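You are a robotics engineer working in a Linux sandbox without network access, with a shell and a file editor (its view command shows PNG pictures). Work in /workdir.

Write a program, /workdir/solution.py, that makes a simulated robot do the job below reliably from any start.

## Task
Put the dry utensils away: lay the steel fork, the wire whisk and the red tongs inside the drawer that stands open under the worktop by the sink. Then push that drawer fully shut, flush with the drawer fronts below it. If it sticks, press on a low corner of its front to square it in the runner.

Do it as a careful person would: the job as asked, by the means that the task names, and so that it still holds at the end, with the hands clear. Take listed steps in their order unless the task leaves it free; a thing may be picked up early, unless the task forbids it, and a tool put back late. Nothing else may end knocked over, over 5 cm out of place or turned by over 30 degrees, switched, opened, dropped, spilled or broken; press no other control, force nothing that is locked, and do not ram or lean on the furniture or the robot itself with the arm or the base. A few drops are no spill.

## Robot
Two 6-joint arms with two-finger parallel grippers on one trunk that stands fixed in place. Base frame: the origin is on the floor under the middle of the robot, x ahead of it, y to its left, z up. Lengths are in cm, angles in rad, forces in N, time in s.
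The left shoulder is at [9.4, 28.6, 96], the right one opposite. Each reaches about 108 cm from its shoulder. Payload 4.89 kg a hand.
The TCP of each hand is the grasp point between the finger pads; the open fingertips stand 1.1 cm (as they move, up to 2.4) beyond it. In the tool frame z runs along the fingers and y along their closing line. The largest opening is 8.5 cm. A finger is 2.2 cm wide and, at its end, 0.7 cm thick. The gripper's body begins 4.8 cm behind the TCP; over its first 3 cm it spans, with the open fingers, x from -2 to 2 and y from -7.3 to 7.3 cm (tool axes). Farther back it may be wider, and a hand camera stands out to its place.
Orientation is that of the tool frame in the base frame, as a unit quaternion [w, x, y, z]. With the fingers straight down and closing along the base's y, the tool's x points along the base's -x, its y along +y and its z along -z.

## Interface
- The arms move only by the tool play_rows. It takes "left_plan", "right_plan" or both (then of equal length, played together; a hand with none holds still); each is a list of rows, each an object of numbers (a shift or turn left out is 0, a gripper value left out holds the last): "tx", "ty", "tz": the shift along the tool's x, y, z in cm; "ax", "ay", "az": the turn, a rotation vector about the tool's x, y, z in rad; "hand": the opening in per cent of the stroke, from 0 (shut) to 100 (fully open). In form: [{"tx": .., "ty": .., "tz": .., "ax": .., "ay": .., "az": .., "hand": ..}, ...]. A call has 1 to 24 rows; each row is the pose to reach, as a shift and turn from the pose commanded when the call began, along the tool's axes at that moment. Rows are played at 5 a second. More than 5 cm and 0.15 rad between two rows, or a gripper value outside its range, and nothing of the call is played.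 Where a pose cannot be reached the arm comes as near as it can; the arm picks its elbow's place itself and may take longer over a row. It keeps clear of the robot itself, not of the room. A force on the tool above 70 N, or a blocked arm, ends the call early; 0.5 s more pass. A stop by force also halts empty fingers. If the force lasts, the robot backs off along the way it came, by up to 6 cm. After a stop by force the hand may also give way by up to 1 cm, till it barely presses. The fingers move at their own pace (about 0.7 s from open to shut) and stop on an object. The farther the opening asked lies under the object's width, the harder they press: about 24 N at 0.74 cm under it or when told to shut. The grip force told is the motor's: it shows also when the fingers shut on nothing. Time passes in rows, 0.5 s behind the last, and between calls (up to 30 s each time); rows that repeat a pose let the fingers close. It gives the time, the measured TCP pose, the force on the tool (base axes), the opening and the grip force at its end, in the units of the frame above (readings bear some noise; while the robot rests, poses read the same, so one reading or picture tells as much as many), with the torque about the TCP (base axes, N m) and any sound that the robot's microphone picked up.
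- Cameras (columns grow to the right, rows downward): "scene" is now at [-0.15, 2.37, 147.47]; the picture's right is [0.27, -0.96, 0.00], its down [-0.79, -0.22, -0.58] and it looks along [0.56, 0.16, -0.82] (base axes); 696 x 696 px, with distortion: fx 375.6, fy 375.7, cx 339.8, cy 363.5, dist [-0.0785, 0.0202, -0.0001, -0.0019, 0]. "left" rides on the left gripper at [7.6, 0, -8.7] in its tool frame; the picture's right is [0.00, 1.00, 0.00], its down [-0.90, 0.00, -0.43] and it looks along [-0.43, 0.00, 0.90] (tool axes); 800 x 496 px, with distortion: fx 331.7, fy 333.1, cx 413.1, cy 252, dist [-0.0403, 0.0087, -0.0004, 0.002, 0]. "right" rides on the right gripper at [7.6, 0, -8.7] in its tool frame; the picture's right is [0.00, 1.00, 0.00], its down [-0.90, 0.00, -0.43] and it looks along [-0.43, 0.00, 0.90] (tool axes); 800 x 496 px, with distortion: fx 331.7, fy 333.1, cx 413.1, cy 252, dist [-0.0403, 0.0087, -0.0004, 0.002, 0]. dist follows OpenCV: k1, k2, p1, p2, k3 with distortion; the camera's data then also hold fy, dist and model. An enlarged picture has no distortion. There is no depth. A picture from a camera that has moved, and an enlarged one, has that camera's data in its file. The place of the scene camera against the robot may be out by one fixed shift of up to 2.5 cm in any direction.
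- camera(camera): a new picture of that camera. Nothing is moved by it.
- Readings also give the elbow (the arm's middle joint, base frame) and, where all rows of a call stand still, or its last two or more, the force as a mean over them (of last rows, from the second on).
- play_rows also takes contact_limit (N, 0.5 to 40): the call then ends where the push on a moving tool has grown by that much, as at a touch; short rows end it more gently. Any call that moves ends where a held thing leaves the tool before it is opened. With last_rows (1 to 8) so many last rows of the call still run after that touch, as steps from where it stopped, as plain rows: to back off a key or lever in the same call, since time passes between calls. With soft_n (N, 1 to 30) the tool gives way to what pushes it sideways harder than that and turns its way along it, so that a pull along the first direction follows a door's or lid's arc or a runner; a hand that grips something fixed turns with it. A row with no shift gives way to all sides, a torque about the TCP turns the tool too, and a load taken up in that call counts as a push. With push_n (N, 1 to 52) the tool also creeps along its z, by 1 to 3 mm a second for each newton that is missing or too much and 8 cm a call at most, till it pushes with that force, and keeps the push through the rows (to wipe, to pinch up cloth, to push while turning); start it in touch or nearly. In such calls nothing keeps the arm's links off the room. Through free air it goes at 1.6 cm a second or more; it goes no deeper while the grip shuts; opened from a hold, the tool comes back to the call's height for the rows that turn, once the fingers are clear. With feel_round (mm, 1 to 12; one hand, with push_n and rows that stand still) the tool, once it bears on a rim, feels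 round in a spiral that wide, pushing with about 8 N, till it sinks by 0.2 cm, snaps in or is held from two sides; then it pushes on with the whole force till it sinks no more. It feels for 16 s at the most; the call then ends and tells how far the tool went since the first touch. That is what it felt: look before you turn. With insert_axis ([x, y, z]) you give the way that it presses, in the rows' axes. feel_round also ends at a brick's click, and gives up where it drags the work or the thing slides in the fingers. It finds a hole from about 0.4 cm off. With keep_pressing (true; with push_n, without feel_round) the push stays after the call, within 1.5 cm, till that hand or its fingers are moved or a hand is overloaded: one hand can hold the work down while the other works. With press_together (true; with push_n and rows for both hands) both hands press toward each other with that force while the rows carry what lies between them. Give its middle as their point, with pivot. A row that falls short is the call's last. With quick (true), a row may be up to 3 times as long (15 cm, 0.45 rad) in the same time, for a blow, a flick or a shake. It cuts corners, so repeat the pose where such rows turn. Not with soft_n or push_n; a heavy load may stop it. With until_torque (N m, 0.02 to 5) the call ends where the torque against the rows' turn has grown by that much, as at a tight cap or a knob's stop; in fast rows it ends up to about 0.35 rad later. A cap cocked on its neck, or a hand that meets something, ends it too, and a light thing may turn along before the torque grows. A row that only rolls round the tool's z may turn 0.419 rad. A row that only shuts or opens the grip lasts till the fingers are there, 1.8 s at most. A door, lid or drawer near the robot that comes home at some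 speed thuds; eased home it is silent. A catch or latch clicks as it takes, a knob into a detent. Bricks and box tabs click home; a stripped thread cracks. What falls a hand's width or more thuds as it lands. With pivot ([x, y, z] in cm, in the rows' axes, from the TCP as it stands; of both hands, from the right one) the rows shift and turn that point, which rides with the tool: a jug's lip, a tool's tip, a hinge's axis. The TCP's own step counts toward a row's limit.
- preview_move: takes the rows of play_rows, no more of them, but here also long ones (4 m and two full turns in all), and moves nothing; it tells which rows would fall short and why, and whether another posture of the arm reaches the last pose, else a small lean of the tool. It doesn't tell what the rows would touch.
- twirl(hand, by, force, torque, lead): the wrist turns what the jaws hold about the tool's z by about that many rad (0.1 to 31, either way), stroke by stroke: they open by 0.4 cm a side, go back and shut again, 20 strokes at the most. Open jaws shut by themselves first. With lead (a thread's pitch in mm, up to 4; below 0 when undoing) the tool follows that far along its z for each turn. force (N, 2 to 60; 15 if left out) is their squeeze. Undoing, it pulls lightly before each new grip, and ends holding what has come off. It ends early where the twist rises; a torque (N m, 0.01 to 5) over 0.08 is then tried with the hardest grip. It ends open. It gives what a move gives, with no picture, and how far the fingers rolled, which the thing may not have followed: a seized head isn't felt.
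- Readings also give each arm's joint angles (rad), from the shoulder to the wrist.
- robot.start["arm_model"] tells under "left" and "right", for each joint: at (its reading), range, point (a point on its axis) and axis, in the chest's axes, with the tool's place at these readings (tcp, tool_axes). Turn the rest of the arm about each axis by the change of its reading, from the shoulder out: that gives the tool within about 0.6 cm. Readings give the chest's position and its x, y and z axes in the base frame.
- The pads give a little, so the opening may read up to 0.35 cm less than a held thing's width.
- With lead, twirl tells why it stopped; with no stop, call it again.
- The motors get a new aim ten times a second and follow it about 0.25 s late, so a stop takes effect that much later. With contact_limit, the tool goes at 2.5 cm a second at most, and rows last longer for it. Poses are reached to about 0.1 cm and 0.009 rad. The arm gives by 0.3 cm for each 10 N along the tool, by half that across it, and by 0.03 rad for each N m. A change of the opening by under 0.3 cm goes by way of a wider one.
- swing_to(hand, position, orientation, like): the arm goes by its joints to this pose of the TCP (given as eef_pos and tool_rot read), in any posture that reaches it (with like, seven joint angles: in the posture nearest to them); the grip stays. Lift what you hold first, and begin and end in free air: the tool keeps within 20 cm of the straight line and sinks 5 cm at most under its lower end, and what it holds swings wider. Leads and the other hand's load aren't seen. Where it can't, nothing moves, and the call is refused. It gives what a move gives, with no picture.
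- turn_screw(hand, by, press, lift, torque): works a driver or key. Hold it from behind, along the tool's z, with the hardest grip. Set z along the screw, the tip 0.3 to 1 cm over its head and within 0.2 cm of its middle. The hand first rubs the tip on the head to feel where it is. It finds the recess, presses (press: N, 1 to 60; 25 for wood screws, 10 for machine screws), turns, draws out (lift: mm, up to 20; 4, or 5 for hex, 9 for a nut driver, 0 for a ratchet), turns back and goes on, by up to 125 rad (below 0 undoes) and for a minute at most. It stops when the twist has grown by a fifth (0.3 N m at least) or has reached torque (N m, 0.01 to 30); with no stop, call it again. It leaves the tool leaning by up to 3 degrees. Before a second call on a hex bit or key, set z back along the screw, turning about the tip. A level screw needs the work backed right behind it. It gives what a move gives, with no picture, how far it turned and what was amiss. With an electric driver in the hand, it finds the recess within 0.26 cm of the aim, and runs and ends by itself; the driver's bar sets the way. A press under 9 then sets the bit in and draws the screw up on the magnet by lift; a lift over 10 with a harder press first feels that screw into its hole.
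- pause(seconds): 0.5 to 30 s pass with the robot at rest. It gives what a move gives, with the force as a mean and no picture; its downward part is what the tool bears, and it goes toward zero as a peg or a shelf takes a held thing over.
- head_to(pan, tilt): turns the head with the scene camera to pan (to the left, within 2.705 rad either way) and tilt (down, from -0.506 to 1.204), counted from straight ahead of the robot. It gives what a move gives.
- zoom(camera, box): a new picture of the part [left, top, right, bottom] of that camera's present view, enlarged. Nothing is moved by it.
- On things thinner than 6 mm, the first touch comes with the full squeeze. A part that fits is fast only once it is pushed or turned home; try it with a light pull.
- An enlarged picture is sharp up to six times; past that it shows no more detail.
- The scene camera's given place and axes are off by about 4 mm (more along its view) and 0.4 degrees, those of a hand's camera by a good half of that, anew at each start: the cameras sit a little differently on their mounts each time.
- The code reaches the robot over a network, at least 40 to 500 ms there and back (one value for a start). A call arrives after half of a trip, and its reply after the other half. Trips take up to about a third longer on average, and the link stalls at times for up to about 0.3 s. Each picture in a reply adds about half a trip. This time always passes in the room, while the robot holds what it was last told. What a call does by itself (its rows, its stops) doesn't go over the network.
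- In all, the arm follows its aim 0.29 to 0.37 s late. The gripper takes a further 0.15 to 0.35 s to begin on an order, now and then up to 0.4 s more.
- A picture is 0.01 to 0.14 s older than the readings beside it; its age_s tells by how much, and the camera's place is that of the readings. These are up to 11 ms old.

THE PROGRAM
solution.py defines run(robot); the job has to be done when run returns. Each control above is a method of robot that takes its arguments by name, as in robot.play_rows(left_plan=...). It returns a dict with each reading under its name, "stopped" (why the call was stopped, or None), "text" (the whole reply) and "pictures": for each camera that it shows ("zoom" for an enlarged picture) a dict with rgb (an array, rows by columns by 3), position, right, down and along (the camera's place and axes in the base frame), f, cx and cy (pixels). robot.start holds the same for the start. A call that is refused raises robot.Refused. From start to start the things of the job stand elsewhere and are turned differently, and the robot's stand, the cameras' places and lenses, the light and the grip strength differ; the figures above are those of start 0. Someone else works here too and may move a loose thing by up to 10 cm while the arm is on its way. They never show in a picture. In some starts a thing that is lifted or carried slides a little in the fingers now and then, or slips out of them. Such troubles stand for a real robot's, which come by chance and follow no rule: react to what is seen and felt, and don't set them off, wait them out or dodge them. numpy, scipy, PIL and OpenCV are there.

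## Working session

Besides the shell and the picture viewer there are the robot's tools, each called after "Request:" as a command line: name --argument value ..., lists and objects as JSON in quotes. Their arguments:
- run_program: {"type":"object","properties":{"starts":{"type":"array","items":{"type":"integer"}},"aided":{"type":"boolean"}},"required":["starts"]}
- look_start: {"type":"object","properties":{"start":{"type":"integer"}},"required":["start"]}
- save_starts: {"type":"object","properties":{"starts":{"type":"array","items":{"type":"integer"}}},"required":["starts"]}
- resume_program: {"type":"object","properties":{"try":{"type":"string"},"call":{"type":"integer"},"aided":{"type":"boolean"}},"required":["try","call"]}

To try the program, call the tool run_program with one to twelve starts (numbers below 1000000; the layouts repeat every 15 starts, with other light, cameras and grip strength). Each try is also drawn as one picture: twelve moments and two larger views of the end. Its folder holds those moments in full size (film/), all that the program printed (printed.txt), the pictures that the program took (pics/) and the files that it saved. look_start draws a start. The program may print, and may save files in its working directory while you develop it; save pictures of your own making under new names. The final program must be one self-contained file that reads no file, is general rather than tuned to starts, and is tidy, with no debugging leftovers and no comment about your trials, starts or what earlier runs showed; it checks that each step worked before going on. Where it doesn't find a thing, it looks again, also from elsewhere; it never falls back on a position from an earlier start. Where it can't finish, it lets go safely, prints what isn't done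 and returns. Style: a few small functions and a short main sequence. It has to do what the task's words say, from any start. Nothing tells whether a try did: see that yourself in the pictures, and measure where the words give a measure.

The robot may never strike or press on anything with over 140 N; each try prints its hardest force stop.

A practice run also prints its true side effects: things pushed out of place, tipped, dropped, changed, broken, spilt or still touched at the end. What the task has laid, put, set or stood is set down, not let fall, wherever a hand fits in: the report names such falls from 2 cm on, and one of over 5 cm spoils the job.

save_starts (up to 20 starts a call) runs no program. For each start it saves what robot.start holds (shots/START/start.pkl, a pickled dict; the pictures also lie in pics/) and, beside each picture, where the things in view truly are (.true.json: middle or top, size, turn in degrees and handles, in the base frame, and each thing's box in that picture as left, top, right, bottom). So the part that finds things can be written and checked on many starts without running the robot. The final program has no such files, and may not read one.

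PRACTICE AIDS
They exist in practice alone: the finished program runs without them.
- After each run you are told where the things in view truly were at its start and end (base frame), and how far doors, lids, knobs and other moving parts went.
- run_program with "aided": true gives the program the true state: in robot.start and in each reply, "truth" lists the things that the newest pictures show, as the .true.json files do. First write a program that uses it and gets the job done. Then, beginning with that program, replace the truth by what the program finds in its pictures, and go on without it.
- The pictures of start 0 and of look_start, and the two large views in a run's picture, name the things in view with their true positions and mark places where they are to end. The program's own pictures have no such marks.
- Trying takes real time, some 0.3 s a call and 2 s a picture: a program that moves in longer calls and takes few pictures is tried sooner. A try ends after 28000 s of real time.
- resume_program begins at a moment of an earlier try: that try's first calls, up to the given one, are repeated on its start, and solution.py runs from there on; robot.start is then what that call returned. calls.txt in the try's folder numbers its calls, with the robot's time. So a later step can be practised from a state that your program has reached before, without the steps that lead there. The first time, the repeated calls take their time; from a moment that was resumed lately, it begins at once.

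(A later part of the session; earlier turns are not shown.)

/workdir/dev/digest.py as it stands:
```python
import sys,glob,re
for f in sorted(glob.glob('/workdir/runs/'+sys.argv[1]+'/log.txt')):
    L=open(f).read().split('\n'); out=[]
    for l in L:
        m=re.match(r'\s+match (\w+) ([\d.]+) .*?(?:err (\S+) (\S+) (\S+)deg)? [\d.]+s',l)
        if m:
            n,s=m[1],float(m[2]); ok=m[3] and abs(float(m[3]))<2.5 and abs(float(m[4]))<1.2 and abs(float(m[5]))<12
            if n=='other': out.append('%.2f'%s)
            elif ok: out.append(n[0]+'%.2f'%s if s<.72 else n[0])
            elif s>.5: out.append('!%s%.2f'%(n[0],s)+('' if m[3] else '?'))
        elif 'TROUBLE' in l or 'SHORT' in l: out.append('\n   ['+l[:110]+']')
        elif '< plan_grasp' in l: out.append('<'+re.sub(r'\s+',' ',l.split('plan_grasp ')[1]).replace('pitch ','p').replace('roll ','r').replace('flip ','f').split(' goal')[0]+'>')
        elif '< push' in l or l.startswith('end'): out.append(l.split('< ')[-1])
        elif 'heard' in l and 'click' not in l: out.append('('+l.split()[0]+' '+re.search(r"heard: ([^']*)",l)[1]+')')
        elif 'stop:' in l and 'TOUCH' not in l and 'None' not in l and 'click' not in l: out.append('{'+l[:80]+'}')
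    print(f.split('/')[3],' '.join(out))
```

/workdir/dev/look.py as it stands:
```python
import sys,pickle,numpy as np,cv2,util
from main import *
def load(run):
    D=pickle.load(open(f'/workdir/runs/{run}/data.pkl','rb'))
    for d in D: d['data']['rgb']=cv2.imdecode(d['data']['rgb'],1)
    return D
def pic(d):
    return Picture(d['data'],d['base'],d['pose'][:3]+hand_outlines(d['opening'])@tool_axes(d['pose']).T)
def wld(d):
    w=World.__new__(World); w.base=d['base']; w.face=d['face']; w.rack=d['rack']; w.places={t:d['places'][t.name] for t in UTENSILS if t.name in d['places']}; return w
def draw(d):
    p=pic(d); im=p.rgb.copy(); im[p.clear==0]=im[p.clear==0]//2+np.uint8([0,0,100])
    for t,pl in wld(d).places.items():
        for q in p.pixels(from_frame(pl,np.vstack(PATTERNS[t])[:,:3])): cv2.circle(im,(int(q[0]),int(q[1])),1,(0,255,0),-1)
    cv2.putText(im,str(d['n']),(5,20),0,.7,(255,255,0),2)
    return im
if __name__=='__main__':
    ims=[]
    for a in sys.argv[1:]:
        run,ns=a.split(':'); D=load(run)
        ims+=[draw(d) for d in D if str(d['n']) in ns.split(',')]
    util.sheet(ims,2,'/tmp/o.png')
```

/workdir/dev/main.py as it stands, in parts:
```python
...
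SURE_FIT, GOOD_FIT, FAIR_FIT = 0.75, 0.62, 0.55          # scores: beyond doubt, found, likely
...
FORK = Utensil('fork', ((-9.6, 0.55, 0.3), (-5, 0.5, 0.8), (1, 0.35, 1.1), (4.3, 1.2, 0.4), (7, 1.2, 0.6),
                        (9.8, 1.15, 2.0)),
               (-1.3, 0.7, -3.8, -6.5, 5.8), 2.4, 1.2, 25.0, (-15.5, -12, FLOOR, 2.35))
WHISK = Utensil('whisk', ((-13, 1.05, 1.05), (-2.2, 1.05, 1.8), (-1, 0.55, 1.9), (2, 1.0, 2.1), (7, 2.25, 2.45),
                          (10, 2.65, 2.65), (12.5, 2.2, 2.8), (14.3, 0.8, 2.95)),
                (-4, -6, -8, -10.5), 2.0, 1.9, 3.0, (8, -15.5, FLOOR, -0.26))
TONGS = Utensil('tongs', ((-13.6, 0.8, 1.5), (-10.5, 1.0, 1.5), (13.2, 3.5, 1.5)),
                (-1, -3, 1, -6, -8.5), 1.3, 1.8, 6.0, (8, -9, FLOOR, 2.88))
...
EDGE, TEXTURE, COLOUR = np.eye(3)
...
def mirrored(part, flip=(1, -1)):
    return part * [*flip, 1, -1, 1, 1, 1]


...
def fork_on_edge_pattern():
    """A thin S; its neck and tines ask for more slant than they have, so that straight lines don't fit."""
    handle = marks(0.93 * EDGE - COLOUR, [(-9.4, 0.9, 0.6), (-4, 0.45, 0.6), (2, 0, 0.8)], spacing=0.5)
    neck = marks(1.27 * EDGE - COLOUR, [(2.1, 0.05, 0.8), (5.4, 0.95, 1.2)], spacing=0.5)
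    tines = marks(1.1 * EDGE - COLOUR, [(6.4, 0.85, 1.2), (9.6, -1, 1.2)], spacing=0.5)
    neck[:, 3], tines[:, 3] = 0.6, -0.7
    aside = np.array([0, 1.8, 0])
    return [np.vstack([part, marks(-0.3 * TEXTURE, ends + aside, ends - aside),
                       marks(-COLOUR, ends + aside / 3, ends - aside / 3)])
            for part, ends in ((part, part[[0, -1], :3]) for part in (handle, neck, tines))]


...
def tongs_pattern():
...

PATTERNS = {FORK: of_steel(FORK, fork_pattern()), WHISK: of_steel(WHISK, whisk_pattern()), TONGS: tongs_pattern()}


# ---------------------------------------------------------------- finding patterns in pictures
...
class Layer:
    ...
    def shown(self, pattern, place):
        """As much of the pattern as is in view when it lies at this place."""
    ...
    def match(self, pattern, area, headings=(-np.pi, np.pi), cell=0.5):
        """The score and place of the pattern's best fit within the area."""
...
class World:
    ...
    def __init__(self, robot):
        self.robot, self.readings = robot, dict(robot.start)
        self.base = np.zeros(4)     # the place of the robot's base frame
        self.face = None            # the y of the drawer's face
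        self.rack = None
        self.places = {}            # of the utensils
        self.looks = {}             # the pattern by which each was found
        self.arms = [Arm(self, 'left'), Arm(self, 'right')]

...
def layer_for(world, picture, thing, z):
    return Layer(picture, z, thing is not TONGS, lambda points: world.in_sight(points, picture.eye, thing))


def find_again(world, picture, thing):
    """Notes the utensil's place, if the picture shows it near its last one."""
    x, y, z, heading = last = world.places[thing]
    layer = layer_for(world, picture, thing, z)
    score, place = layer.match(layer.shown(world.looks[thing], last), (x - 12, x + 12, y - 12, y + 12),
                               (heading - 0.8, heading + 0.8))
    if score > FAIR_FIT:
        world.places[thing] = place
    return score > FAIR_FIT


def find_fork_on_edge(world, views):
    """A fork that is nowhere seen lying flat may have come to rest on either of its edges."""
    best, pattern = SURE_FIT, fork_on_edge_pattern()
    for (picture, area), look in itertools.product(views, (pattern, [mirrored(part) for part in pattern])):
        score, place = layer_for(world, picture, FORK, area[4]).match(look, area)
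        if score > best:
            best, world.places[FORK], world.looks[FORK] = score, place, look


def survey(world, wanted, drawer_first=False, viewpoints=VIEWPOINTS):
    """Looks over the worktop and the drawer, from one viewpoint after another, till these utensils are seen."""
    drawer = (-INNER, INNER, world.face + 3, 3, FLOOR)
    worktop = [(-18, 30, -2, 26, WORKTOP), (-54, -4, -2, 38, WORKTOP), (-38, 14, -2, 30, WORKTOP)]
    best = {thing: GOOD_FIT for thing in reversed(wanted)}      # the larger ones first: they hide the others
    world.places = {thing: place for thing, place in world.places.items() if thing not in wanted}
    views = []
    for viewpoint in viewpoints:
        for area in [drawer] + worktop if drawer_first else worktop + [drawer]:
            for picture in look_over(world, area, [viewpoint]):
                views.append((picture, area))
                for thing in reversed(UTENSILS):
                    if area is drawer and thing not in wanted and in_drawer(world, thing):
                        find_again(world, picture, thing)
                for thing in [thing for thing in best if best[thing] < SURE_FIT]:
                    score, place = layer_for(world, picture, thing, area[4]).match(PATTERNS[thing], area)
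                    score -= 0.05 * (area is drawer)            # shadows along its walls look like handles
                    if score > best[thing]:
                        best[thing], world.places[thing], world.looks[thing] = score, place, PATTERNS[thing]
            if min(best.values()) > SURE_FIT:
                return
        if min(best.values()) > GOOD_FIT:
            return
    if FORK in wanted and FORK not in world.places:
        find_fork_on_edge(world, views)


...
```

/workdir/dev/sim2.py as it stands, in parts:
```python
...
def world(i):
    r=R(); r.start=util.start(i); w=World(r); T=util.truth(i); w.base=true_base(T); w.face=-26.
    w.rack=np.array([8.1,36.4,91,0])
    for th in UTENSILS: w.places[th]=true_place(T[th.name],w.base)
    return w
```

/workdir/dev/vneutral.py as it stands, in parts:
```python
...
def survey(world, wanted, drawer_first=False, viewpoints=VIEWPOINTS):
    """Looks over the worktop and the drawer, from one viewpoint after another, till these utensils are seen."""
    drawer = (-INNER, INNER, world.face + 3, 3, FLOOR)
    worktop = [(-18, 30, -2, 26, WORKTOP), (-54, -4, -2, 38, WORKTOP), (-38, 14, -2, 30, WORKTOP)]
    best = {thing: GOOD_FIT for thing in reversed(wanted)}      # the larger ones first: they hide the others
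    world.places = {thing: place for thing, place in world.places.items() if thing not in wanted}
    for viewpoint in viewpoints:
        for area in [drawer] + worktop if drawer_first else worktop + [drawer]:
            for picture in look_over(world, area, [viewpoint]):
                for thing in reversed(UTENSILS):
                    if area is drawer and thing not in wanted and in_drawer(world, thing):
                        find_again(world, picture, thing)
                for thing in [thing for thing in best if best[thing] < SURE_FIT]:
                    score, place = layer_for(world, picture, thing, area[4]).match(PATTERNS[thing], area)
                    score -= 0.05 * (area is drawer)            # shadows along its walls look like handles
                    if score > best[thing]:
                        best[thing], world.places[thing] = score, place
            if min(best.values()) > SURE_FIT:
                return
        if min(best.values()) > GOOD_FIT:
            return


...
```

```bash
cd /workdir; cp dev/main_v6.py solution.py; for s in 214 225 239; do echo "=== $s"; sed -n '/=========== job/,$p' runs/033_start$s/log.txt | grep -v "match \(whisk\|tongs\)" | cut -c1-130 | head -42; done
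```

```text
=== 214
=========== job
35 > survey
37 t=60 zoom left eye [  6.1   4.1 134.2]
    match fork 0.38 [-15.2   7.1  91. ] -35 true [-24.3  26.7  91.9] err 13.5 -16.8 -21deg 0.5s
39 t=65 zoom left eye [-29.    7.3 149. ]
    match fork 0.54 [-24.5  26.6  91. ] -12 true [-24.3  26.7  91.9] err -0.2 -0.2 2deg 0.5s
41 t=68 zoom left eye [-10.4  13.6 135.1]
    match fork 0.45 [-24.4  26.5  91. ] -8 true [-24.3  26.7  91.9] err -0.1 -0.2 6deg 0.6s
44 t=74 zoom right eye [ -0.4 -10.5 120.8]
    match fork 0.31 [-19.5   2.   76.8] -162 true [-24.3  26.7  91.9] err 10.5 -22.8 -148deg 0.3s
47 t=79 zoom left eye [-10.3   6.8 137. ]
    match fork 0.33 [-16.3   4.5  91. ] -18 true [-24.3  26.7  91.9] err 13.1 -19.6 -5deg 0.4s
49 t=82 zoom left eye [-38.8   4.4 147.4]
    match fork 0.67 [-24.1  26.5  91. ] -12 true [-24.3  26.7  91.9] err 0.2 -0.2 2deg 0.6s
51 t=85 zoom left eye [-30.2   4.5 141. ]
    match fork 0.65 [-24.6  26.8  91. ] -13 true [-24.3  26.7  91.9] err -0.3 0.1 1deg 0.5s
53 t=88 zoom left eye [-14.5 -20.4 116.9]
    match fork 0.25 [23.4 -3.1 76.8] 98 true [-24.3  26.7  91.9] err 53.4 -17.5 112deg 0.3s
53 < survey 
53 > plan_grasp fork
53 < plan_grasp left at -1.3 flip 3 pitch 0 roll 0 o3.2 goal [-14.  -12.   76.8 330. ]
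55 t=95 camera left eye [-17.9  25.  115.3]
    match fork 0.41 [-23.8  26.5  91. ] -7 true [-24.3  26.7  91.9] err 0.5 -0.0 7deg 0.3s
55 > clear_hands
55 < clear_hands 
55 > survey
57 t=98 zoom left eye [  6.3   3.9 134.1]
    match fork 0.35 [-15.    6.8  91. ] -35 true [-24.3  26.7  91.9] err 13.7 -17.1 -21deg 0.4s
59 t=102 zoom left eye [-29.2   7.3 149.4]
    match fork 0.50 [-24.3  26.6  91. ] -11 true [-24.3  26.7  91.9] err 0.0 -0.1 3deg 0.5s
61 t=104 zoom left eye [-10.5  13.7 134.9]
    match fork 0.49 [-24.2   7.4  91. ] 148 true [-24.3  26.7  91.9] err 4.6 -18.8 161deg 0.6s
64 t=110 zoom right eye [ -0.5 -10.1 120.8]
    match fork 0.37 [14.3  3.1 76.8] -172 true [-24.3  26.7  91.9] err 43.1 -13.7 -158deg 0.3s
67 t=116 zoom left eye [-10.2   6.7 136.9]
    match fork 0.32 [-16.2   4.5  91. ] -18 true [-24.3  26.7  91.9] err 13.1 -19.6 -5deg 0.5s
69 t=119 zoom left eye [-38.8   4.4 147.6]
    match fork 0.72 [-24.3  26.5  91. ] -12 true [-24.3  26.7  91.9] err 0.0 -0.2 2deg 0.6s
71 t=121 zoom left eye [-30.1   4.6 140.9]
    match fork 0.63 [-24.6  26.8  91. ] -13 true [-24.3  26.7  91.9] err -0.4 0.0 1deg 0.5s
73 t=125 zoom left eye [-14.4 -20.7 117.1]
    match fork 0.26 [23.4 -3.2 76.8] 98 true [-24.3  26.7  91.9] err 53.4 -17.7 112deg 0.3s
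=== 225
=========== job
34 > survey
36 t=61 zoom left eye [  6.1   3.8 134. ]
    match fork 0.28 [20.2 21.  91. ] 6 true [-29.8  24.8  91.9] err -50.0 -4.3 -165deg 0.4s
38 t=67 zoom left eye [-30.3  17.5 149.9]
    match fork 0.51 [-24.3   0.9  91. ] -169 true [-29.8  24.8  91.9] err -9.3 22.7 20deg 0.6s
40 t=70 zoom left eye [-10.2  13.4 135.1]
    match fork 0.59 [-24.    1.7  91. ] 175 true [-29.8  24.8  91.9] err -9.4 21.9 5deg 0.5s
43 t=77 zoom right eye [ -0.5 -10.3 120.7]
    match fork 0.41 [-14.    2.9  76.8] 168 true [-29.8  24.8  91.9] err -19.1 19.0 -3deg 0.3s
46 t=83 zoom left eye [-10.4   7.  136.6]
    match fork 0.28 [-16.    1.3  91. ] 3 true [-29.8  24.8  91.9] err -17.3 20.9 -168deg 0.4s
48 t=87 zoom left eye [-39.1   4.3 147.9]
    match fork 0.65 [-29.8  24.4  91. ] 169 true [-29.8  24.8  91.9] err -0.0 0.3 -1deg 0.6s
50 t=89 zoom left eye [-30.1   5.2 140.7]
    match fork 0.63 [-30.1  24.7  91. ] 170 true [-29.8  24.8  91.9] err 0.3 0.1 -1deg 0.5s
52 t=93 zoom left eye [-14.6 -20.6 116.9]
    match fork 0.22 [20.8  1.7 76.8] 6 true [-29.8  24.8  91.9] err -53.6 14.7 -165deg 0.3s
52 < survey 
52 > plan_grasp fork
52 < plan_grasp left at -1.3 flip 0 pitch 0 roll 0 o3.2 goal [-14.  -12.   76.8 135. ]
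54 t=99 camera left eye [-20.9  22.9 115.4]
    match fork 0.49 [-33.3  25.3  91. ] 174 true [-29.8  24.8  91.9] err 3.6 0.0 3deg 0.4s
54 > clear_hands
54 < clear_hands 
54 > survey
56 t=103 zoom left eye [  6.    3.9 134.3]
    match fork 0.31 [15.3 20.2 91. ] -172 true [-29.8  24.8  91.9] err -45.3 -2.7 17deg 0.5s
58 t=107 zoom left eye [-29.9  17.4 149.8]
    match fork 0.50 [-23.9   1.1  91. ] -169 true [-29.8  24.8  91.9] err -9.6 22.4 20deg 0.6s
60 t=110 zoom left eye [-10.6  13.8 134.9]
    match fork 0.60 [-24.    1.7  91. ] 175 true [-29.8  24.8  91.9] err -9.4 21.9 5deg 0.5s
63 t=117 zoom right eye [ -0.3 -10.5 120.9]
    match fork 0.42 [-13.2   2.5  76.8] 170 true [-29.8  24.8  91.9] err -19.9 19.3 -1deg 0.3s
66 t=123 zoom left eye [-10.1   7.  137.1]
    match fork 0.29 [13.9 17.9 91. ] -157 true [-29.8  24.8  91.9] err -44.2 -0.3 33deg 0.4s
68 t=127 zoom left eye [-38.8   4.6 147.5]
    match fork 0.68 [-29.9  24.5  91. ] 170 true [-29.8  24.8  91.9] err 0.1 0.3 -1deg 0.5s
70 t=129 zoom left eye [-30.1   5.1 140.9]
    match fork 0.67 [-30.2  24.6  91. ] 169 true [-29.8  24.8  91.9] err 0.4 0.2 -2deg 0.5s
72 t=134 zoom left eye [-14.7 -20.6 117.3]
    match fork 0.23 [20.7  1.9 76.8] 5 true [-29.8  24.8  91.9] err -53.5 14.5 -166deg 0.3s
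=== 239
=========== job
40 > survey
43 t=69 zoom right eye [ -1.6 -11.7 121. ]
    match fork 0.42 [13.2 -1.3 91. ] -8 true [-25.5  21.1  91.9] err 42.7 -13.6 5deg 0.4s
45 t=73 zoom right eye [-31.  -20.5 112.7]
    match fork 0.62 [-49.1  31.9  91. ] 95 true [-25.5  21.1  91.9] err -25.3 5.5 107deg 0.6s
48 t=80 zoom left eye [-27.1  -1.  135.2]
    match fork 0.67 [-25.8  21.2  91. ] -11 true [-25.5  21.1  91.9] err -0.3 -0.1 1deg 0.5s
51 t=88 zoom right eye [ -0.1 -17.6 119.9]
    match fork 0.49 [-23.6  -3.6  76.8] 84 true [-25.5  21.1  91.9] err 7.2 -23.8 96deg 0.3s
51 < survey 
51 > plan_grasp fork
51 < plan_grasp left at -1.3 flip 0 pitch 0 roll 0 o3.2 goal [-14.  -12.   76.8 330. ]
54 t=96 camera left eye [-34.3  22.9 115.2]
    match fork 0.46 [-25.3  20.9  91. ] -9 true [-25.5  21.1  91.9] err 0.3 -0.2 4deg 0.3s
54 > clear_hands
54 < clear_hands 
54 > survey
57 t=104 zoom right eye [ -1.7 -11.8 121.2]
    match fork 0.41 [19.8 -1.7 91. ] -173 true [-25.5  21.1  91.9] err 49.2 -12.5 -160deg 0.4s
59 t=108 zoom right eye [-30.9 -20.2 112.5]
    match fork 0.61 [-49.   32.1  91. ] 95 true [-25.5  21.1  91.9] err -25.3 5.7 107deg 0.7s
62 t=115 zoom left eye [-27.2  -0.8 135.2]
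    match fork 0.64 [-25.5  21.2  91. ] -11 true [-25.5  21.1  91.9] err 0.0 0.0 1deg 0.5s
65 t=122 zoom right eye [ -0.  -18.  120.2]
    match fork 0.49 [-23.6  -3.5  76.8] 84 true [-25.5  21.1  91.9] err 7.1 -23.6 96deg 0.3s
65 < survey 
65 > plan_grasp fork
65 < plan_grasp left at -1.3 flip 3 pitch 0 roll 0 o2.0 goal [-14.  -12.   76.8 330. ]
68 t=132 camera left eye [-19.4  19.8 115.3]
    match fork 0.44 [-25.   21.3  91. ] -5 true [-25.5  21.1  91.9] err 0.5 0.3 7deg 0.3s
68 > clear_hands
68 < clear_hands 
68 > survey
71 t=141 zoom right eye [ -1.7 -12.1 121.2]
    match fork 0.41 [13.2 -1.4 91. ] -8 true [-25.5  21.1  91.9] err 42.7 -13.7 5deg 0.5s
73 t=145 zoom right eye [-30.8 -20.1 112.7]
    match fork 0.60 [-49.   34.9  91. ] 95 true [-25.5  21.1  91.9] err -25.9 8.4 108deg 0.6s
76 t=151 zoom left eye [-27.1  -1.  135.1]
    match fork 0.61 [-25.8  21.1  91. ] -10 true [-25.5  21.1  91.9] err -0.3 -0.1 2deg 0.5s
79 t=157 zoom right eye [ -0.1 -17.7 120. ]
    match fork 0.49 [-23.6  -3.5  76.8] 84 true [-25.5  21.1  91.9] err 7.1 -23.7 96deg 0.3s
```

```bash
cd /workdir/dev; export OMP_NUM_THREADS=1 OPENBLAS_NUM_THREADS=1; python - <<'E'
s=open('main.py').read()
def rep(a,b):
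    global s
    assert s.count(a)==1,(a,s.count(a)); s=s.replace(a,b)
rep("0.93 * EDGE - COLOUR","0.85 * EDGE - COLOUR"); rep("1.27 * EDGE - COLOUR","1.15 * EDGE - COLOUR"); rep("1.1 * EDGE - COLOUR","EDGE - COLOUR")
rep("        self.places = {}            # of the utensils\n        self.looks = {}             # the pattern by which each was found\n","        self.places = {}\n")
rep("best[thing], world.places[thing], world.looks[thing] = score, place, PATTERNS[thing]","best[thing], world.places[thing] = score, place")
rep("TONGS: tongs_pattern()}\n","TONGS: tongs_pattern()}\nTIPPED_OVER = {FORK: [fork_on_edge_pattern(), [mirrored(part) for part in fork_on_edge_pattern()]], WHISK: [], TONGS: []}\n")
rep('''    score, place = layer.match(layer.shown(world.looks[thing], last), (x - 12, x + 12, y - 12, y + 12),
                               (heading - 0.8, heading + 0.8))
    if score > FAIR_FIT:
        world.places[thing] = place
    return score > FAIR_FIT
''','''    for patterns in ([PATTERNS[thing]], TIPPED_OVER.get(thing, [])):
        fits = [layer.match(layer.shown(pattern, last), (x - 12, x + 12, y - 12, y + 12), (heading - 0.8, heading + 0.8))
                for pattern in patterns]
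        if note_best(world, thing, fits, FAIR_FIT):
            return True
    return False
''')
a=s.index('def find_fork_on_edge'); b=s.index('def survey')
s=s[:a]+s[b:]
rep('''def find_again(''','''def note_best(world, thing, fits, needed):
    """Notes the place of the best of these fits as the utensil's, if it scores above what is needed."""
    score, place = max(fits, key=lambda fit: fit[0], default=(0, None))
    if score > needed:
        world.places[thing] = place
    return score > needed


def find_again(''')
rep('''    if FORK in wanted and FORK not in world.places:
        find_fork_on_edge(world, views)
''','''    for thing in (thing for thing in wanted if thing not in world.places):
        note_best(world, thing, [layer_for(world, picture, thing, area[4]).match(pattern, area)
                                 for picture, area in views for pattern in TIPPED_OVER.get(thing, [])], GOOD_FIT + 0.05)
''')
rep(", WHISK: [], TONGS: []}","}")
rep("(x - 12, x + 12, y - 12, y + 12), (heading - 0.8, heading + 0.8))\n                for pattern in patterns]","near, headings) for pattern in patterns]")
rep("    layer = layer_for(world, picture, thing, z)\n    for patterns","    layer = layer_for(world, picture, thing, z)\n    near, headings = (x - 12, x + 12, y - 12, y + 12), (heading - 0.8, heading + 0.8)\n    for patterns")
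open('main.py','w').write(s)
E
awk 'length>120' main.py; sed -n '/^def note_best/,/^def in_drawer/p' main.py; grep -n "plan_grasp whisk" -A12 ../runs/033_start239/log.txt | cut -c1-140 | head -64
```

```text
def note_best(world, thing, fits, needed):
    """Notes the place of the best of these fits as the utensil's, if it scores above what is needed."""
    score, place = max(fits, key=lambda fit: fit[0], default=(0, None))
    if score > needed:
        world.places[thing] = place
    return score > needed


def find_again(world, picture, thing):
    """Notes the utensil's place, if the picture shows it near its last one."""
    x, y, z, heading = last = world.places[thing]
    layer = layer_for(world, picture, thing, z)
    near, headings = (x - 12, x + 12, y - 12, y + 12), (heading - 0.8, heading + 0.8)
    for patterns in ([PATTERNS[thing]], TIPPED_OVER.get(thing, [])):
        fits = [layer.match(layer.shown(pattern, last), near, headings) for pattern in patterns]
        if note_best(world, thing, fits, FAIR_FIT):
            return True
    return False


def survey(world, wanted, drawer_first=False, viewpoints=VIEWPOINTS):
    """Looks over the worktop and the drawer, from one viewpoint after another, till these utensils are seen."""
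    drawer = (-INNER, INNER, world.face + 3, 3, FLOOR)
    worktop = [(-18, 30, -2, 26, WORKTOP), (-54, -4, -2, 38, WORKTOP), (-38, 14, -2, 30, WORKTOP)]
    best = {thing: GOOD_FIT for thing in reversed(wanted)}      # the larger ones first: they hide the others
    world.places = {thing: place for thing, place in world.places.items() if thing not in wanted}
    views = []
    for viewpoint in viewpoints:
        for area in [drawer] + worktop if drawer_first else worktop + [drawer]:
            for picture in look_over(world, area, [viewpoint]):
                views.append((picture, area))
                for thing in reversed(UTENSILS):
                    if area is drawer and thing not in wanted and in_drawer(world, thing):
                        find_again(world, picture, thing)
                for thing in [thing for thing in best if best[thing] < SURE_FIT]:
                    score, place = layer_for(world, picture, thing, area[4]).match(PATTERNS[thing], area)
                    score -= 0.05 * (area is drawer)            # shadows along its walls look like handles
                    if score > best[thing]:
                        best[thing], world.places[thing] = score, place
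            if min(best.values()) > SURE_FIT:
                return
        if min(best.values()) > GOOD_FIT:
            return
    for thing in (thing for thing in wanted if thing not in world.places):
        note_best(world, thing, [layer_for(world, picture, thing, area[4]).match(pattern, area)
                                 for picture, area in views for pattern in TIPPED_OVER.get(thing, [])], GOOD_FIT + 0.05)


def in_drawer(world, thing):
282:249 > plan_grasp whisk
283-249 < plan_grasp right at -4.0 flip 0 pitch -12 roll 25 o5.2 goal [  8.  -15.   76.8 345. ]
284-251 t=513 camera right eye [ -6.2   0.1 111.8]
285-    match whisk 0.53 [10.1  9.8 91. ] -2 true [10.2 10.  93.7] err -0.0 -0.2 1deg 0.5s
286-251 > clear_hands
287-251 < clear_hands 
288-251 > survey
289-253 t=517 zoom right eye [ -1.6 -11.8 121.1]
290-    match whisk 0.69 [ 9.1  9.9 91. ] 1 true [10.2 10.  93.7] err -1.0 -0.1 3deg 0.9s
291-255 t=520 zoom right eye [-31.1 -20.3 112.8]
292-    match whisk 0.48 [-44.3  30.5  91. ] 74 true [10.2 10.  93.7] err -55.3 18.1 77deg 1.0s
293-258 t=527 zoom left eye [-27.3  -1.  135.3]
294-    match whisk 0.50 [ 8.1  9.7 91. ] -3 true [10.2 10.  93.7] err -2.1 -0.4 -1deg 1.0s
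--
298:261 > plan_grasp whisk
299-261 < plan_grasp right at -8.0 flip 3 pitch 0 roll 25 o4.0 goal [  8.  -15.   76.8 345. ]
300-263 t=540 camera right eye [  8.6   0.  113.6]
301-    match whisk 0.90 [ 9.7  9.6 91. ] 1 true [10.2 10.  93.7] err -0.5 -0.4 3deg 0.4s
302-266 t=543 camera right eye [  9.2   2.9 106.4]
303-    match whisk 0.56 [11.   7.8 91. ] -3 true [17.2  7.8 93.7] err -6.2 -0.3 1deg 0.4s
304:267 > plan_grasp whisk
305-267 < plan_grasp right at -4.0 flip 3 pitch -12 roll 25 o5.2 goal [  8.  -15.   76.8 345. ]
306-270 t=549 camera right eye [  9.1  -2.4 114.8]
307-    match whisk 0.45 [13.   6.8 91. ] -5 true [17.9  7.5 93.7] err -4.9 -1.0 -2deg 0.4s
308-270 > clear_hands
309-270 < clear_hands 
310-270 > survey
311-272 t=553 zoom right eye [ -1.6 -11.7 121. ]
312-    match whisk 0.63 [17.6  6.8 91. ] 3 true [17.9  7.5 93.7] err -0.3 -0.7 7deg 0.8s
313-274 t=556 zoom right eye [-31.  -20.4 112.8]
314-    match whisk 0.47 [-44.4  30.4  91. ] 74 true [17.9  7.5 93.7] err -63.6 19.2 78deg 1.1s
315-277 t=562 zoom left eye [-27.   -0.9 135.1]
316-    match whisk 0.41 [-29.7  21.1  91. ] -2 true [17.9  7.5 93.7] err -48.4 10.7 1deg 1.0s
--
320:280 > plan_grasp whisk
321-280 < plan_grasp right at -4.0 flip 0 pitch -12 roll 25 o5.2 goal [  8.  -15.   76.8 345. ]
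322-282 t=575 camera right eye [  1.9  -3.5 111.8]
323-    match whisk 0.62 [17.8  7.6 91. ] -2 true [17.9  7.5 93.7] err -0.1 0.1 1deg 0.5s
324-285 t=578 camera right eye [  2.9   1.9 104.8]
325-    match whisk 0.54 [16.7  7.3 91. ] 0 true [17.9  7.5 93.7] err -1.2 -0.3 3deg 0.5s
326-285 > clear_hands
327-286 < clear_hands 
328-286 > survey
329-289 t=586 zoom right eye [ 11.  -12.7 120.8]
330-    match whisk 0.84 [17.2  7.3 91. ] 0 true [17.9  7.5 93.7] err -0.8 -0.3 4deg 0.9s
331-289 < survey 
332:289 > plan_grasp whisk
333-289 < plan_grasp right at -8.0 flip 3 pitch -12 roll 25 o4.0 goal [  8.  -15.   76.8 345. ]
334-291 t=591 camera right eye [ 11.8  -3.  114.8]
335-    match whisk 0.86 [17.7  7.4 91. ] 2 true [17.9  7.5 93.7] err -0.2 -0.1 5deg 0.4s
336-294 t=595 camera right eye [ 14.    0.2 107.8]
337-    match whisk 0.82 [17.3  7.3 91. ] 1 true [17.9  7.5 93.7] err -0.6 -0.2 4deg 0.4s
338-294 > take
339-296 t=599   stop: row 10 (right hand): TOUCH [] [array([ 8.9,  6.4, 94.3,  0.4, -0.2,  3.2])]
340-300 t=602 camera right eye [ 14.5   2.3 103.3]
341-    match whisk 0.91 [17.2  7.4 91. ] 0 true [17.9  7.5 93.7] err -0.7 -0.2 3deg 0.3s
342-302 < take [8.51, 2.04]
343-302 > lay
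344-307 t=620   stop: row 10 (right hand): TOUCH [] [array([ -0. , -12.8,  80.2,  -0. ,  -0.2,   2.9])]
```

```bash
cd /workdir/dev; export OMP_NUM_THREADS=1 OPENBLAS_NUM_THREADS=1; python look.py 033_start239:251,266,270,285
```

```text
(no output)
```

View /tmp/o.png

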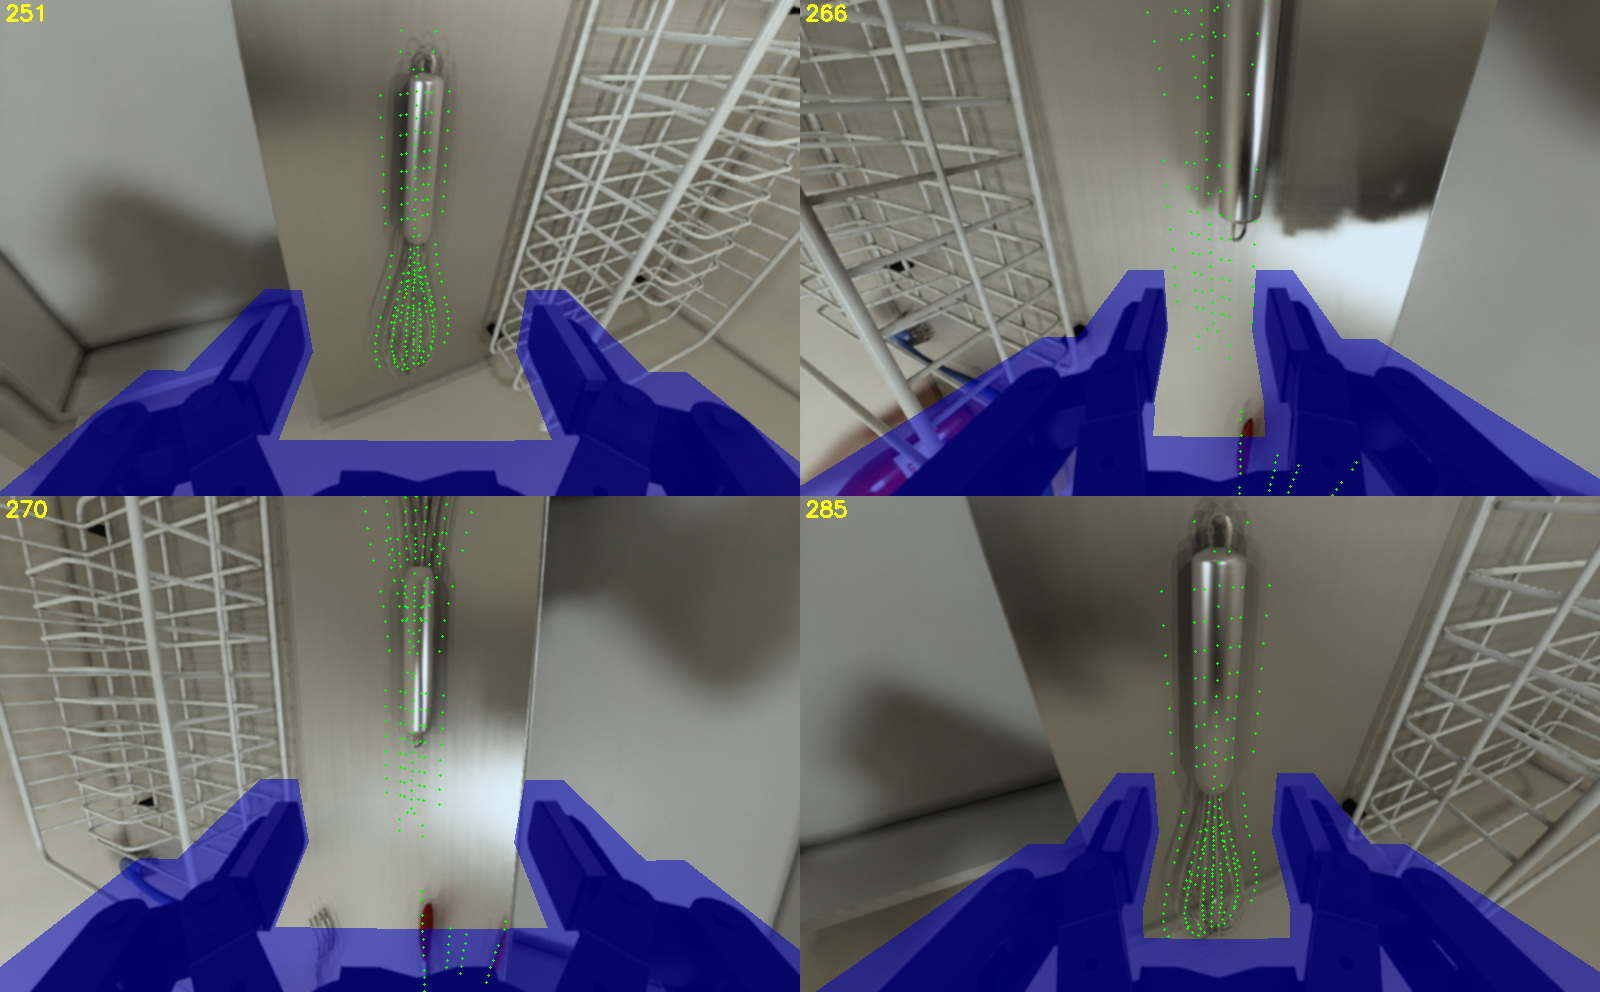

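```bash
cd /workdir; cat > solution.py <<'E'
import sys; sys.path.insert(0,'/workdir/dev')
from wrap_edge import run
E
```

```text
(no output)
```

Request:
run_program --starts '[214,225,239,226,233,235]' --aided true

```text
start 214: the program ran to its end; ended at 255 s after 133 calls; force stops 0; side effects: none; picture: runs/034_start214/film.png
truly, at the start (base frame, cm): fork middle [60.2, 53.7, 92.1], turned -53.0 degrees; top sink drawer inside top [59.2, 18.4, 76.8], turned -45.0 degrees; whisk middle [69.2, 17.3, 93.7], turned 119.0 degrees; tongs middle [47.6, 37.8, 92.5], turned 104.0 degrees; top sink drawer middle [54.5, 13.7, 78.7], slid to 30.0 (shut 0.0, open 47.5); sponge middle [58.0, 69.3, 92.6]
truly, at the end (base frame, cm): fork middle [61.9, 40.9, 77.6], turned -80.0 degrees; whisk middle [74.9, 22.8, 79.4], turned -61.0 degrees; tongs middle [78.0, 27.7, 78.2], turned 120.0 degrees; top sink drawer middle [75.7, 34.9, 78.7], slid to -0.0 (shut 0.0, open 47.5); second sink drawer middle [75.7, 34.9, 64.1], slid to -0.0 (shut 0.0, open 47.5)
truly, parts that move: top sink drawer slides from 0 (shut) to 475 (open) mm: 300 at the start, 0 to 300 on the way, -0 at the end; second sink drawer slides from 0 (shut) to 475 (open) mm: 0 at the start, 0 to 0 on the way, -0 at the end; third sink drawer slides from 0 (shut) to 475 (open) mm: 0 at the start, 0 to 0 on the way, 0 at the end
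tipped 91.9
The drawer is shut.

start 225: the program ran to its end; ended at 362 s after 159 calls; force stops 0; side effects: none; picture: runs/034_start225/film.png
truly, at the start (base frame, cm): fork middle [55.6, 54.2, 92.1], turned 126.0 degrees; top sink drawer inside top [59.2, 18.4, 76.8], turned -45.0 degrees; whisk middle [64.2, 22.7, 93.7], turned 173.0 degrees; tongs middle [41.7, 39.7, 92.5], turned -33.0 degrees; top sink drawer middle [54.5, 13.7, 78.7], slid to 30.0 (shut 0.0, open 47.5); dish rack middle [89.8, 37.5, 97.3], turned -45.0 degrees; sponge middle [58.0, 69.3, 92.6]; dish brush middle [74.2, 67.2, 93.0], turned 25.0 degrees
truly, at the end (base frame, cm): fork middle [61.4, 39.1, 77.6], turned 95.0 degrees; whisk middle [74.7, 22.1, 79.4], turned -61.0 degrees; tongs middle [77.1, 26.2, 78.2], turned 121.0 degrees; top sink drawer middle [75.7, 35.0, 78.7], slid to -0.0 (shut 0.0, open 47.5); second sink drawer middle [75.7, 35.0, 64.1], slid to -0.0 (shut 0.0, open 47.5)
truly, parts that move: top sink drawer slides from 0 (shut) to 475 (open) mm: 300 at the start, -0 to 300 on the way, -0 at the end; second sink drawer slides from 0 (shut) to 475 (open) mm: 0 at the start, 0 to 0 on the way, -0 at the end; third sink drawer slides from 0 (shut) to 475 (open) mm: 0 at the start, 0 to 0 on the way, 0 at the end
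tipped 91.9
Looking again, because the fork could not be seen at the same place again.
Looking again, because the fork could not be seen at the same place again.
The drawer is shut.

start 239: the program ran to its end; ended at 563 s after 288 calls; force stops 0; side effects: none; picture: runs/034_start239/film.png
truly, at the start (base frame, cm): fork middle [82.8, 22.2, 92.1], turned -52.0 degrees; top sink drawer inside top [87.5, -9.8, 76.8], turned -45.0 degrees; whisk middle [100.5, -10.6, 93.7], turned -47.0 degrees; tongs middle [73.7, 10.6, 92.5], turned -49.0 degrees; top sink drawer middle [82.8, -14.5, 78.7], slid to 30.0 (shut 0.0, open 47.5)
truly, at the end (base frame, cm): fork middle [67.9, -8.4, 77.6], turned -79.0 degrees; top sink drawer inside top [87.5, -9.8, 76.8], turned -45.0 degrees; whisk middle [109.2, -9.2, 93.3], turned -38.0 degrees; tongs middle [84.2, -23.0, 78.2], turned 120.0 degrees; top sink drawer middle [82.8, -14.5, 78.7], slid to 30.0 (shut 0.0, open 47.5)
truly, parts that move: top sink drawer slides from 0 (shut) to 475 (open) mm: 300 at the start, 300 to 300 on the way, 300 at the end; second sink drawer slides from 0 (shut) to 475 (open) mm: 0 at the start, 0 to 0 on the way, 0 at the end
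tipped 91.9
Looking again, because the whisk could not be seen at the same place again.
Looking again, because the right hand was held up: stopped in row 3 (right hand): the held thing left the tool; the commanded pose is now the measured one.
Looking again, because the whisk could not be seen at the same place again.
Looking again, because the whisk could not be seen at the same place again.
Looking again, because the fingers missed the whisk.
Looking again, because the whisk could not be seen at the same place again.
Looking again, because the fingers missed the whisk.
Not done: laying the whisk in the drawer.
Not done: shutting the drawer.

start 226: the program ran to its end; ended at 251 s after 132 calls; force stops 0; side effects: none; picture: runs/034_start226/film.png
truly, at the start (base frame, cm): fork middle [72.1, 32.1, 92.1], turned 130.0 degrees; top sink drawer inside top [80.4, -2.8, 76.8], turned -45.0 degrees; whisk middle [88.6, 0.8, 93.7], turned 138.0 degrees; tongs middle [59.0, 25.9, 92.5], turned 123.0 degrees; top sink drawer middle [75.7, -7.5, 78.7], slid to 30.0 (shut 0.0, open 47.5); sponge middle [79.2, 48.1, 92.6]; dish brush middle [95.4, 46.0, 93.0], turned 25.0 degrees
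truly, at the end (base frame, cm): fork middle [83.1, 18.3, 77.6], turned 94.0 degrees; top sink drawer middle [96.9, 13.8, 78.7], slid to -0.0 (shut 0.0, open 47.5); second sink drawer middle [96.9, 13.8, 64.1], slid to -0.0 (shut 0.0, open 47.5)
truly, parts that move: top sink drawer slides from 0 (shut) to 475 (open) mm: 300 at the start, -0 to 300 on the way, -0 at the end; second sink drawer slides from 0 (shut) to 475 (open) mm: 0 at the start, 0 to 0 on the way, -0 at the end; third sink drawer slides from 0 (shut) to 475 (open) mm: 0 at the start, 0 to 0 on the way, 0 at the end
tipped 91.9
The drawer is shut.

start 233: the program ran to its end; ended at 316 s after 146 calls; force stops 0; side effects: none; picture: runs/034_start233/film.png
truly, at the start (base frame, cm): fork middle [82.0, 3.0, 92.1], turned -90.0 degrees; top sink drawer inside top [59.9, -23.9, 76.8], turned -90.0 degrees; whisk middle [73.1, -35.4, 93.7], turned -94.0 degrees; tongs middle [73.7, 4.4, 92.5], turned 94.0 degrees; top sink drawer middle [53.3, -23.9, 78.7], slid to 30.0 (shut 0.0, open 47.5)
truly, at the end (base frame, cm): fork middle [77.3, -11.5, 77.8], turned -119.0 degrees; whisk middle [74.3, -32.0, 79.2], turned -108.0 degrees; tongs middle [78.6, -30.6, 78.2], turned 75.0 degrees; top sink drawer middle [83.3, -23.9, 78.7], slid to -0.0 (shut 0.0, open 47.5); second sink drawer middle [83.3, -23.9, 64.1], slid to -0.0 (shut 0.0, open 47.5)
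truly, parts that move: top sink drawer slides from 0 (shut) to 475 (open) mm: 300 at the start, 0 to 300 on the way, -0 at the end; second sink drawer slides from 0 (shut) to 475 (open) mm: 0 at the start, 0 to 0 on the way, -0 at the end
Looking again, because the fork could not be seen at the same place again.
The drawer is shut.

start 235: the program ran to its end; ended at 328 s after 157 calls; force stops 0; side effects: none; picture: runs/034_start235/film.png
truly, at the start (base frame, cm): fork middle [76.4, 29.8, 92.1], turned 135.0 degrees; top sink drawer inside top [80.4, -2.8, 76.8], turned -45.0 degrees; whisk middle [84.4, -3.5, 93.7], turned 139.0 degrees; tongs middle [75.9, 23.0, 92.5], turned -44.0 degrees; top sink drawer middle [75.7, -7.5, 78.7], slid to 30.0 (shut 0.0, open 47.5); sponge middle [79.2, 48.1, 92.6]
truly, at the end (base frame, cm): fork middle [83.3, 18.7, 77.6], turned 94.0 degrees; whisk middle [96.6, 1.4, 79.4], turned -61.0 degrees; tongs middle [100.1, 3.8, 78.2], turned 120.0 degrees; top sink drawer middle [97.0, 13.7, 78.7], slid to -0.0 (shut 0.0, open 47.5); second sink drawer middle [97.0, 13.7, 64.1], slid to 0.0 (shut 0.0, open 47.5)
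truly, parts that move: top sink drawer slides from 0 (shut) to 475 (open) mm: 300 at the start, 0 to 300 on the way, -0 at the end; second sink drawer slides from 0 (shut) to 475 (open) mm: 0 at the start, 0 to 0 on the way, 0 at the end; third sink drawer slides from 0 (shut) to 475 (open) mm: 0 at the start, 0 to 0 on the way, 0 at the end
tipped 91.9
Looking again, because the fork moved between the fingers.
Looking again, because the whisk moved between the fingers.
The drawer is shut.
```

```bash
cd /workdir; cp dev/main_v6.py solution.py; python dev/digest.py '034*'
```

```text
034_start214 0.82 0.95 0.92 t0.28 w t f f f f f0.49 !f0.51 f w t f0.54 f0.66 f0.65 <left at -1.3 f3 p0 r0 o3.2> f0.50 !f0.54 f f0.41 f f0.41 !f0.51 f f0.47 !f0.54 f <left at -4.0 f0 p0 r0 o5.2> w0.64 w w w <left at -1.0 f3 p0 r0 o7.0> t t t t push -0.02 end 133 255.1
034_start225 0.88 0.90 0.95 w t f f f f f !f0.52 w t !f0.63 <right at -6.5 f0 p-25 r-25 o2.2> !f0.55 <left at -1.3 f3 p0 r0 o3.2> !f0.62 <right at -6.5 f0 p-25 r-25 o2.2> !f0.55 !f0.61 f0.69 f0.66 <left at -1.3 f0 p0 r0 o3.2> !f0.51 f0.63 f0.67 f0.44 f !f0.57 f0.46 f0.71 !f0.51 <left at -4.0 f3 p0 r0 o5.2> w w w w <left at -1.0 f0 p0 r0 o7.0> t t t t push 0.01 end 159 361.5
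034_start226 0.78 0.89 0.97 w t0.71 f t0.53 f f0.65 f0.45 f0.64 {33 t=51   stop: row 4 (left hand): the held thing left the tool [] [array([-32.5} f0.42 f w t f <left at -1.3 f3 p0 r0 o3.2> f0.41 f !f0.55 f0.43 f !f0.55 f0.46 f !f0.53 f0.45 f !f0.52 <right at -4.0 f3 p0 r-25 o5.2> w w w w <right at -1.0 f0 p0 r-6 o7.0> t t t t push -0.01 end 132 251.0
034_start233 0.78 0.89 0.97 w t f0.59 f0.61 f w t f0.56 f0.62 f <left at -1.3 f3 p-12 r0 o3.2> f f f0.47 f0.28 
   [44 < take TROUBLE the fork could not be seen at the same place again] f f0.51 <left at -1.3 f3 p-25 r-12 o2.0> f f f f <right at -4.0 f3 p0 r18 o5.2> w w w w <left at -1.0 f3 p0 r0 o7.0> t t t t push -0.00 end 146 316.1
034_start235 0.79 0.89 0.96 !t0.68 w t f f f f f0.43 f !f0.51 w t f0.63 <left at -1.3 f0 p0 r0 o3.2> f0.43 f0.63 f0.66 !f0.61 
   [51 < take TROUBLE the fork moved between the fingers] f0.65 <left at -1.3 f3 p0 r0 o2.0> f !f0.53 f0.40 f !f0.53 f0.44 f !f0.52 f0.45 f !f0.54 <right at -4.0 f3 p0 r-12 o5.2> w w !w0.66 
   [92 < take TROUBLE the whisk moved between the fingers] w <right at -4.0 f0 p0 r-12 o4.0> w w w w <left at -1.0 f0 p25 r0 o7.0> t t t t push 0.00 end 157 327.8
034_start239 0.92 0.89 0.93 w0.71 t !w0.54 !f0.63 f f f f f0.46 f0.63 w0.70 t !w0.51 f0.62 w0.43 f0.64 <left at -1.3 f0 p0 r0 o3.2> f0.47 !f0.51 f f0.43 !f0.52 f0.68 !f0.56 f0.70 f0.48 !f0.54 f <right at -4.0 f0 p-12 r25 o5.2> w0.53 w0.70 !w0.53 f <right at -8.0 f3 p0 r25 o4.0> w !w0.74 <right at -4.0 f3 p-25 r35 o5.2> w0.59 <right at -4.0 f3 p-25 r35 o5.2> w w w {109 t=196   stop: row 3 (right hand): the held thing left the tool [] [array([ 9} 
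   [109 < lay TROUBLE the right hand was held up: stopped in row 3 (right hand): the held thing left the tool; the] w0.66 !w0.51 w0.42 !f0.52 f <right at -8.0 f0 p-25 r35 o4.0> w0.46 w0.68 !w0.51 !f0.52 f <right at -4.0 f0 p-25 r45 o4.0> w0.42 w0.62 !w0.52 !f0.54 f w0.67 !w0.51 w0.39 !f0.52 f <right at -8.0 f3 p-25 r35 o5.2> w w w 
   [164 < take TROUBLE the fingers missed the whisk] w0.67 !w0.53 !f0.54 f <right at -4.0 f0 p-25 r45 o4.0> w0.59 f0.47 !f0.52 f0.66 w0.68 !w0.51 !f0.52 f <right at -8.0 f3 p-25 r35 o5.2> w w w 
   [207 < take TROUBLE the fingers missed the whisk] w0.53 f0.45 !f0.51 f0.67 w0.58 !w0.51 !f0.54 f w0.55 !w0.52 !f0.52 f <right at -1.0 f0 p0 r6 o7.0> t t t t w0.61 !w0.52 t !f0.54 f w0.57 w0.40 t f0.46 !f0.53 f0.69 w0.54 !w0.53 t !f0.51 f end 288 563.1
```

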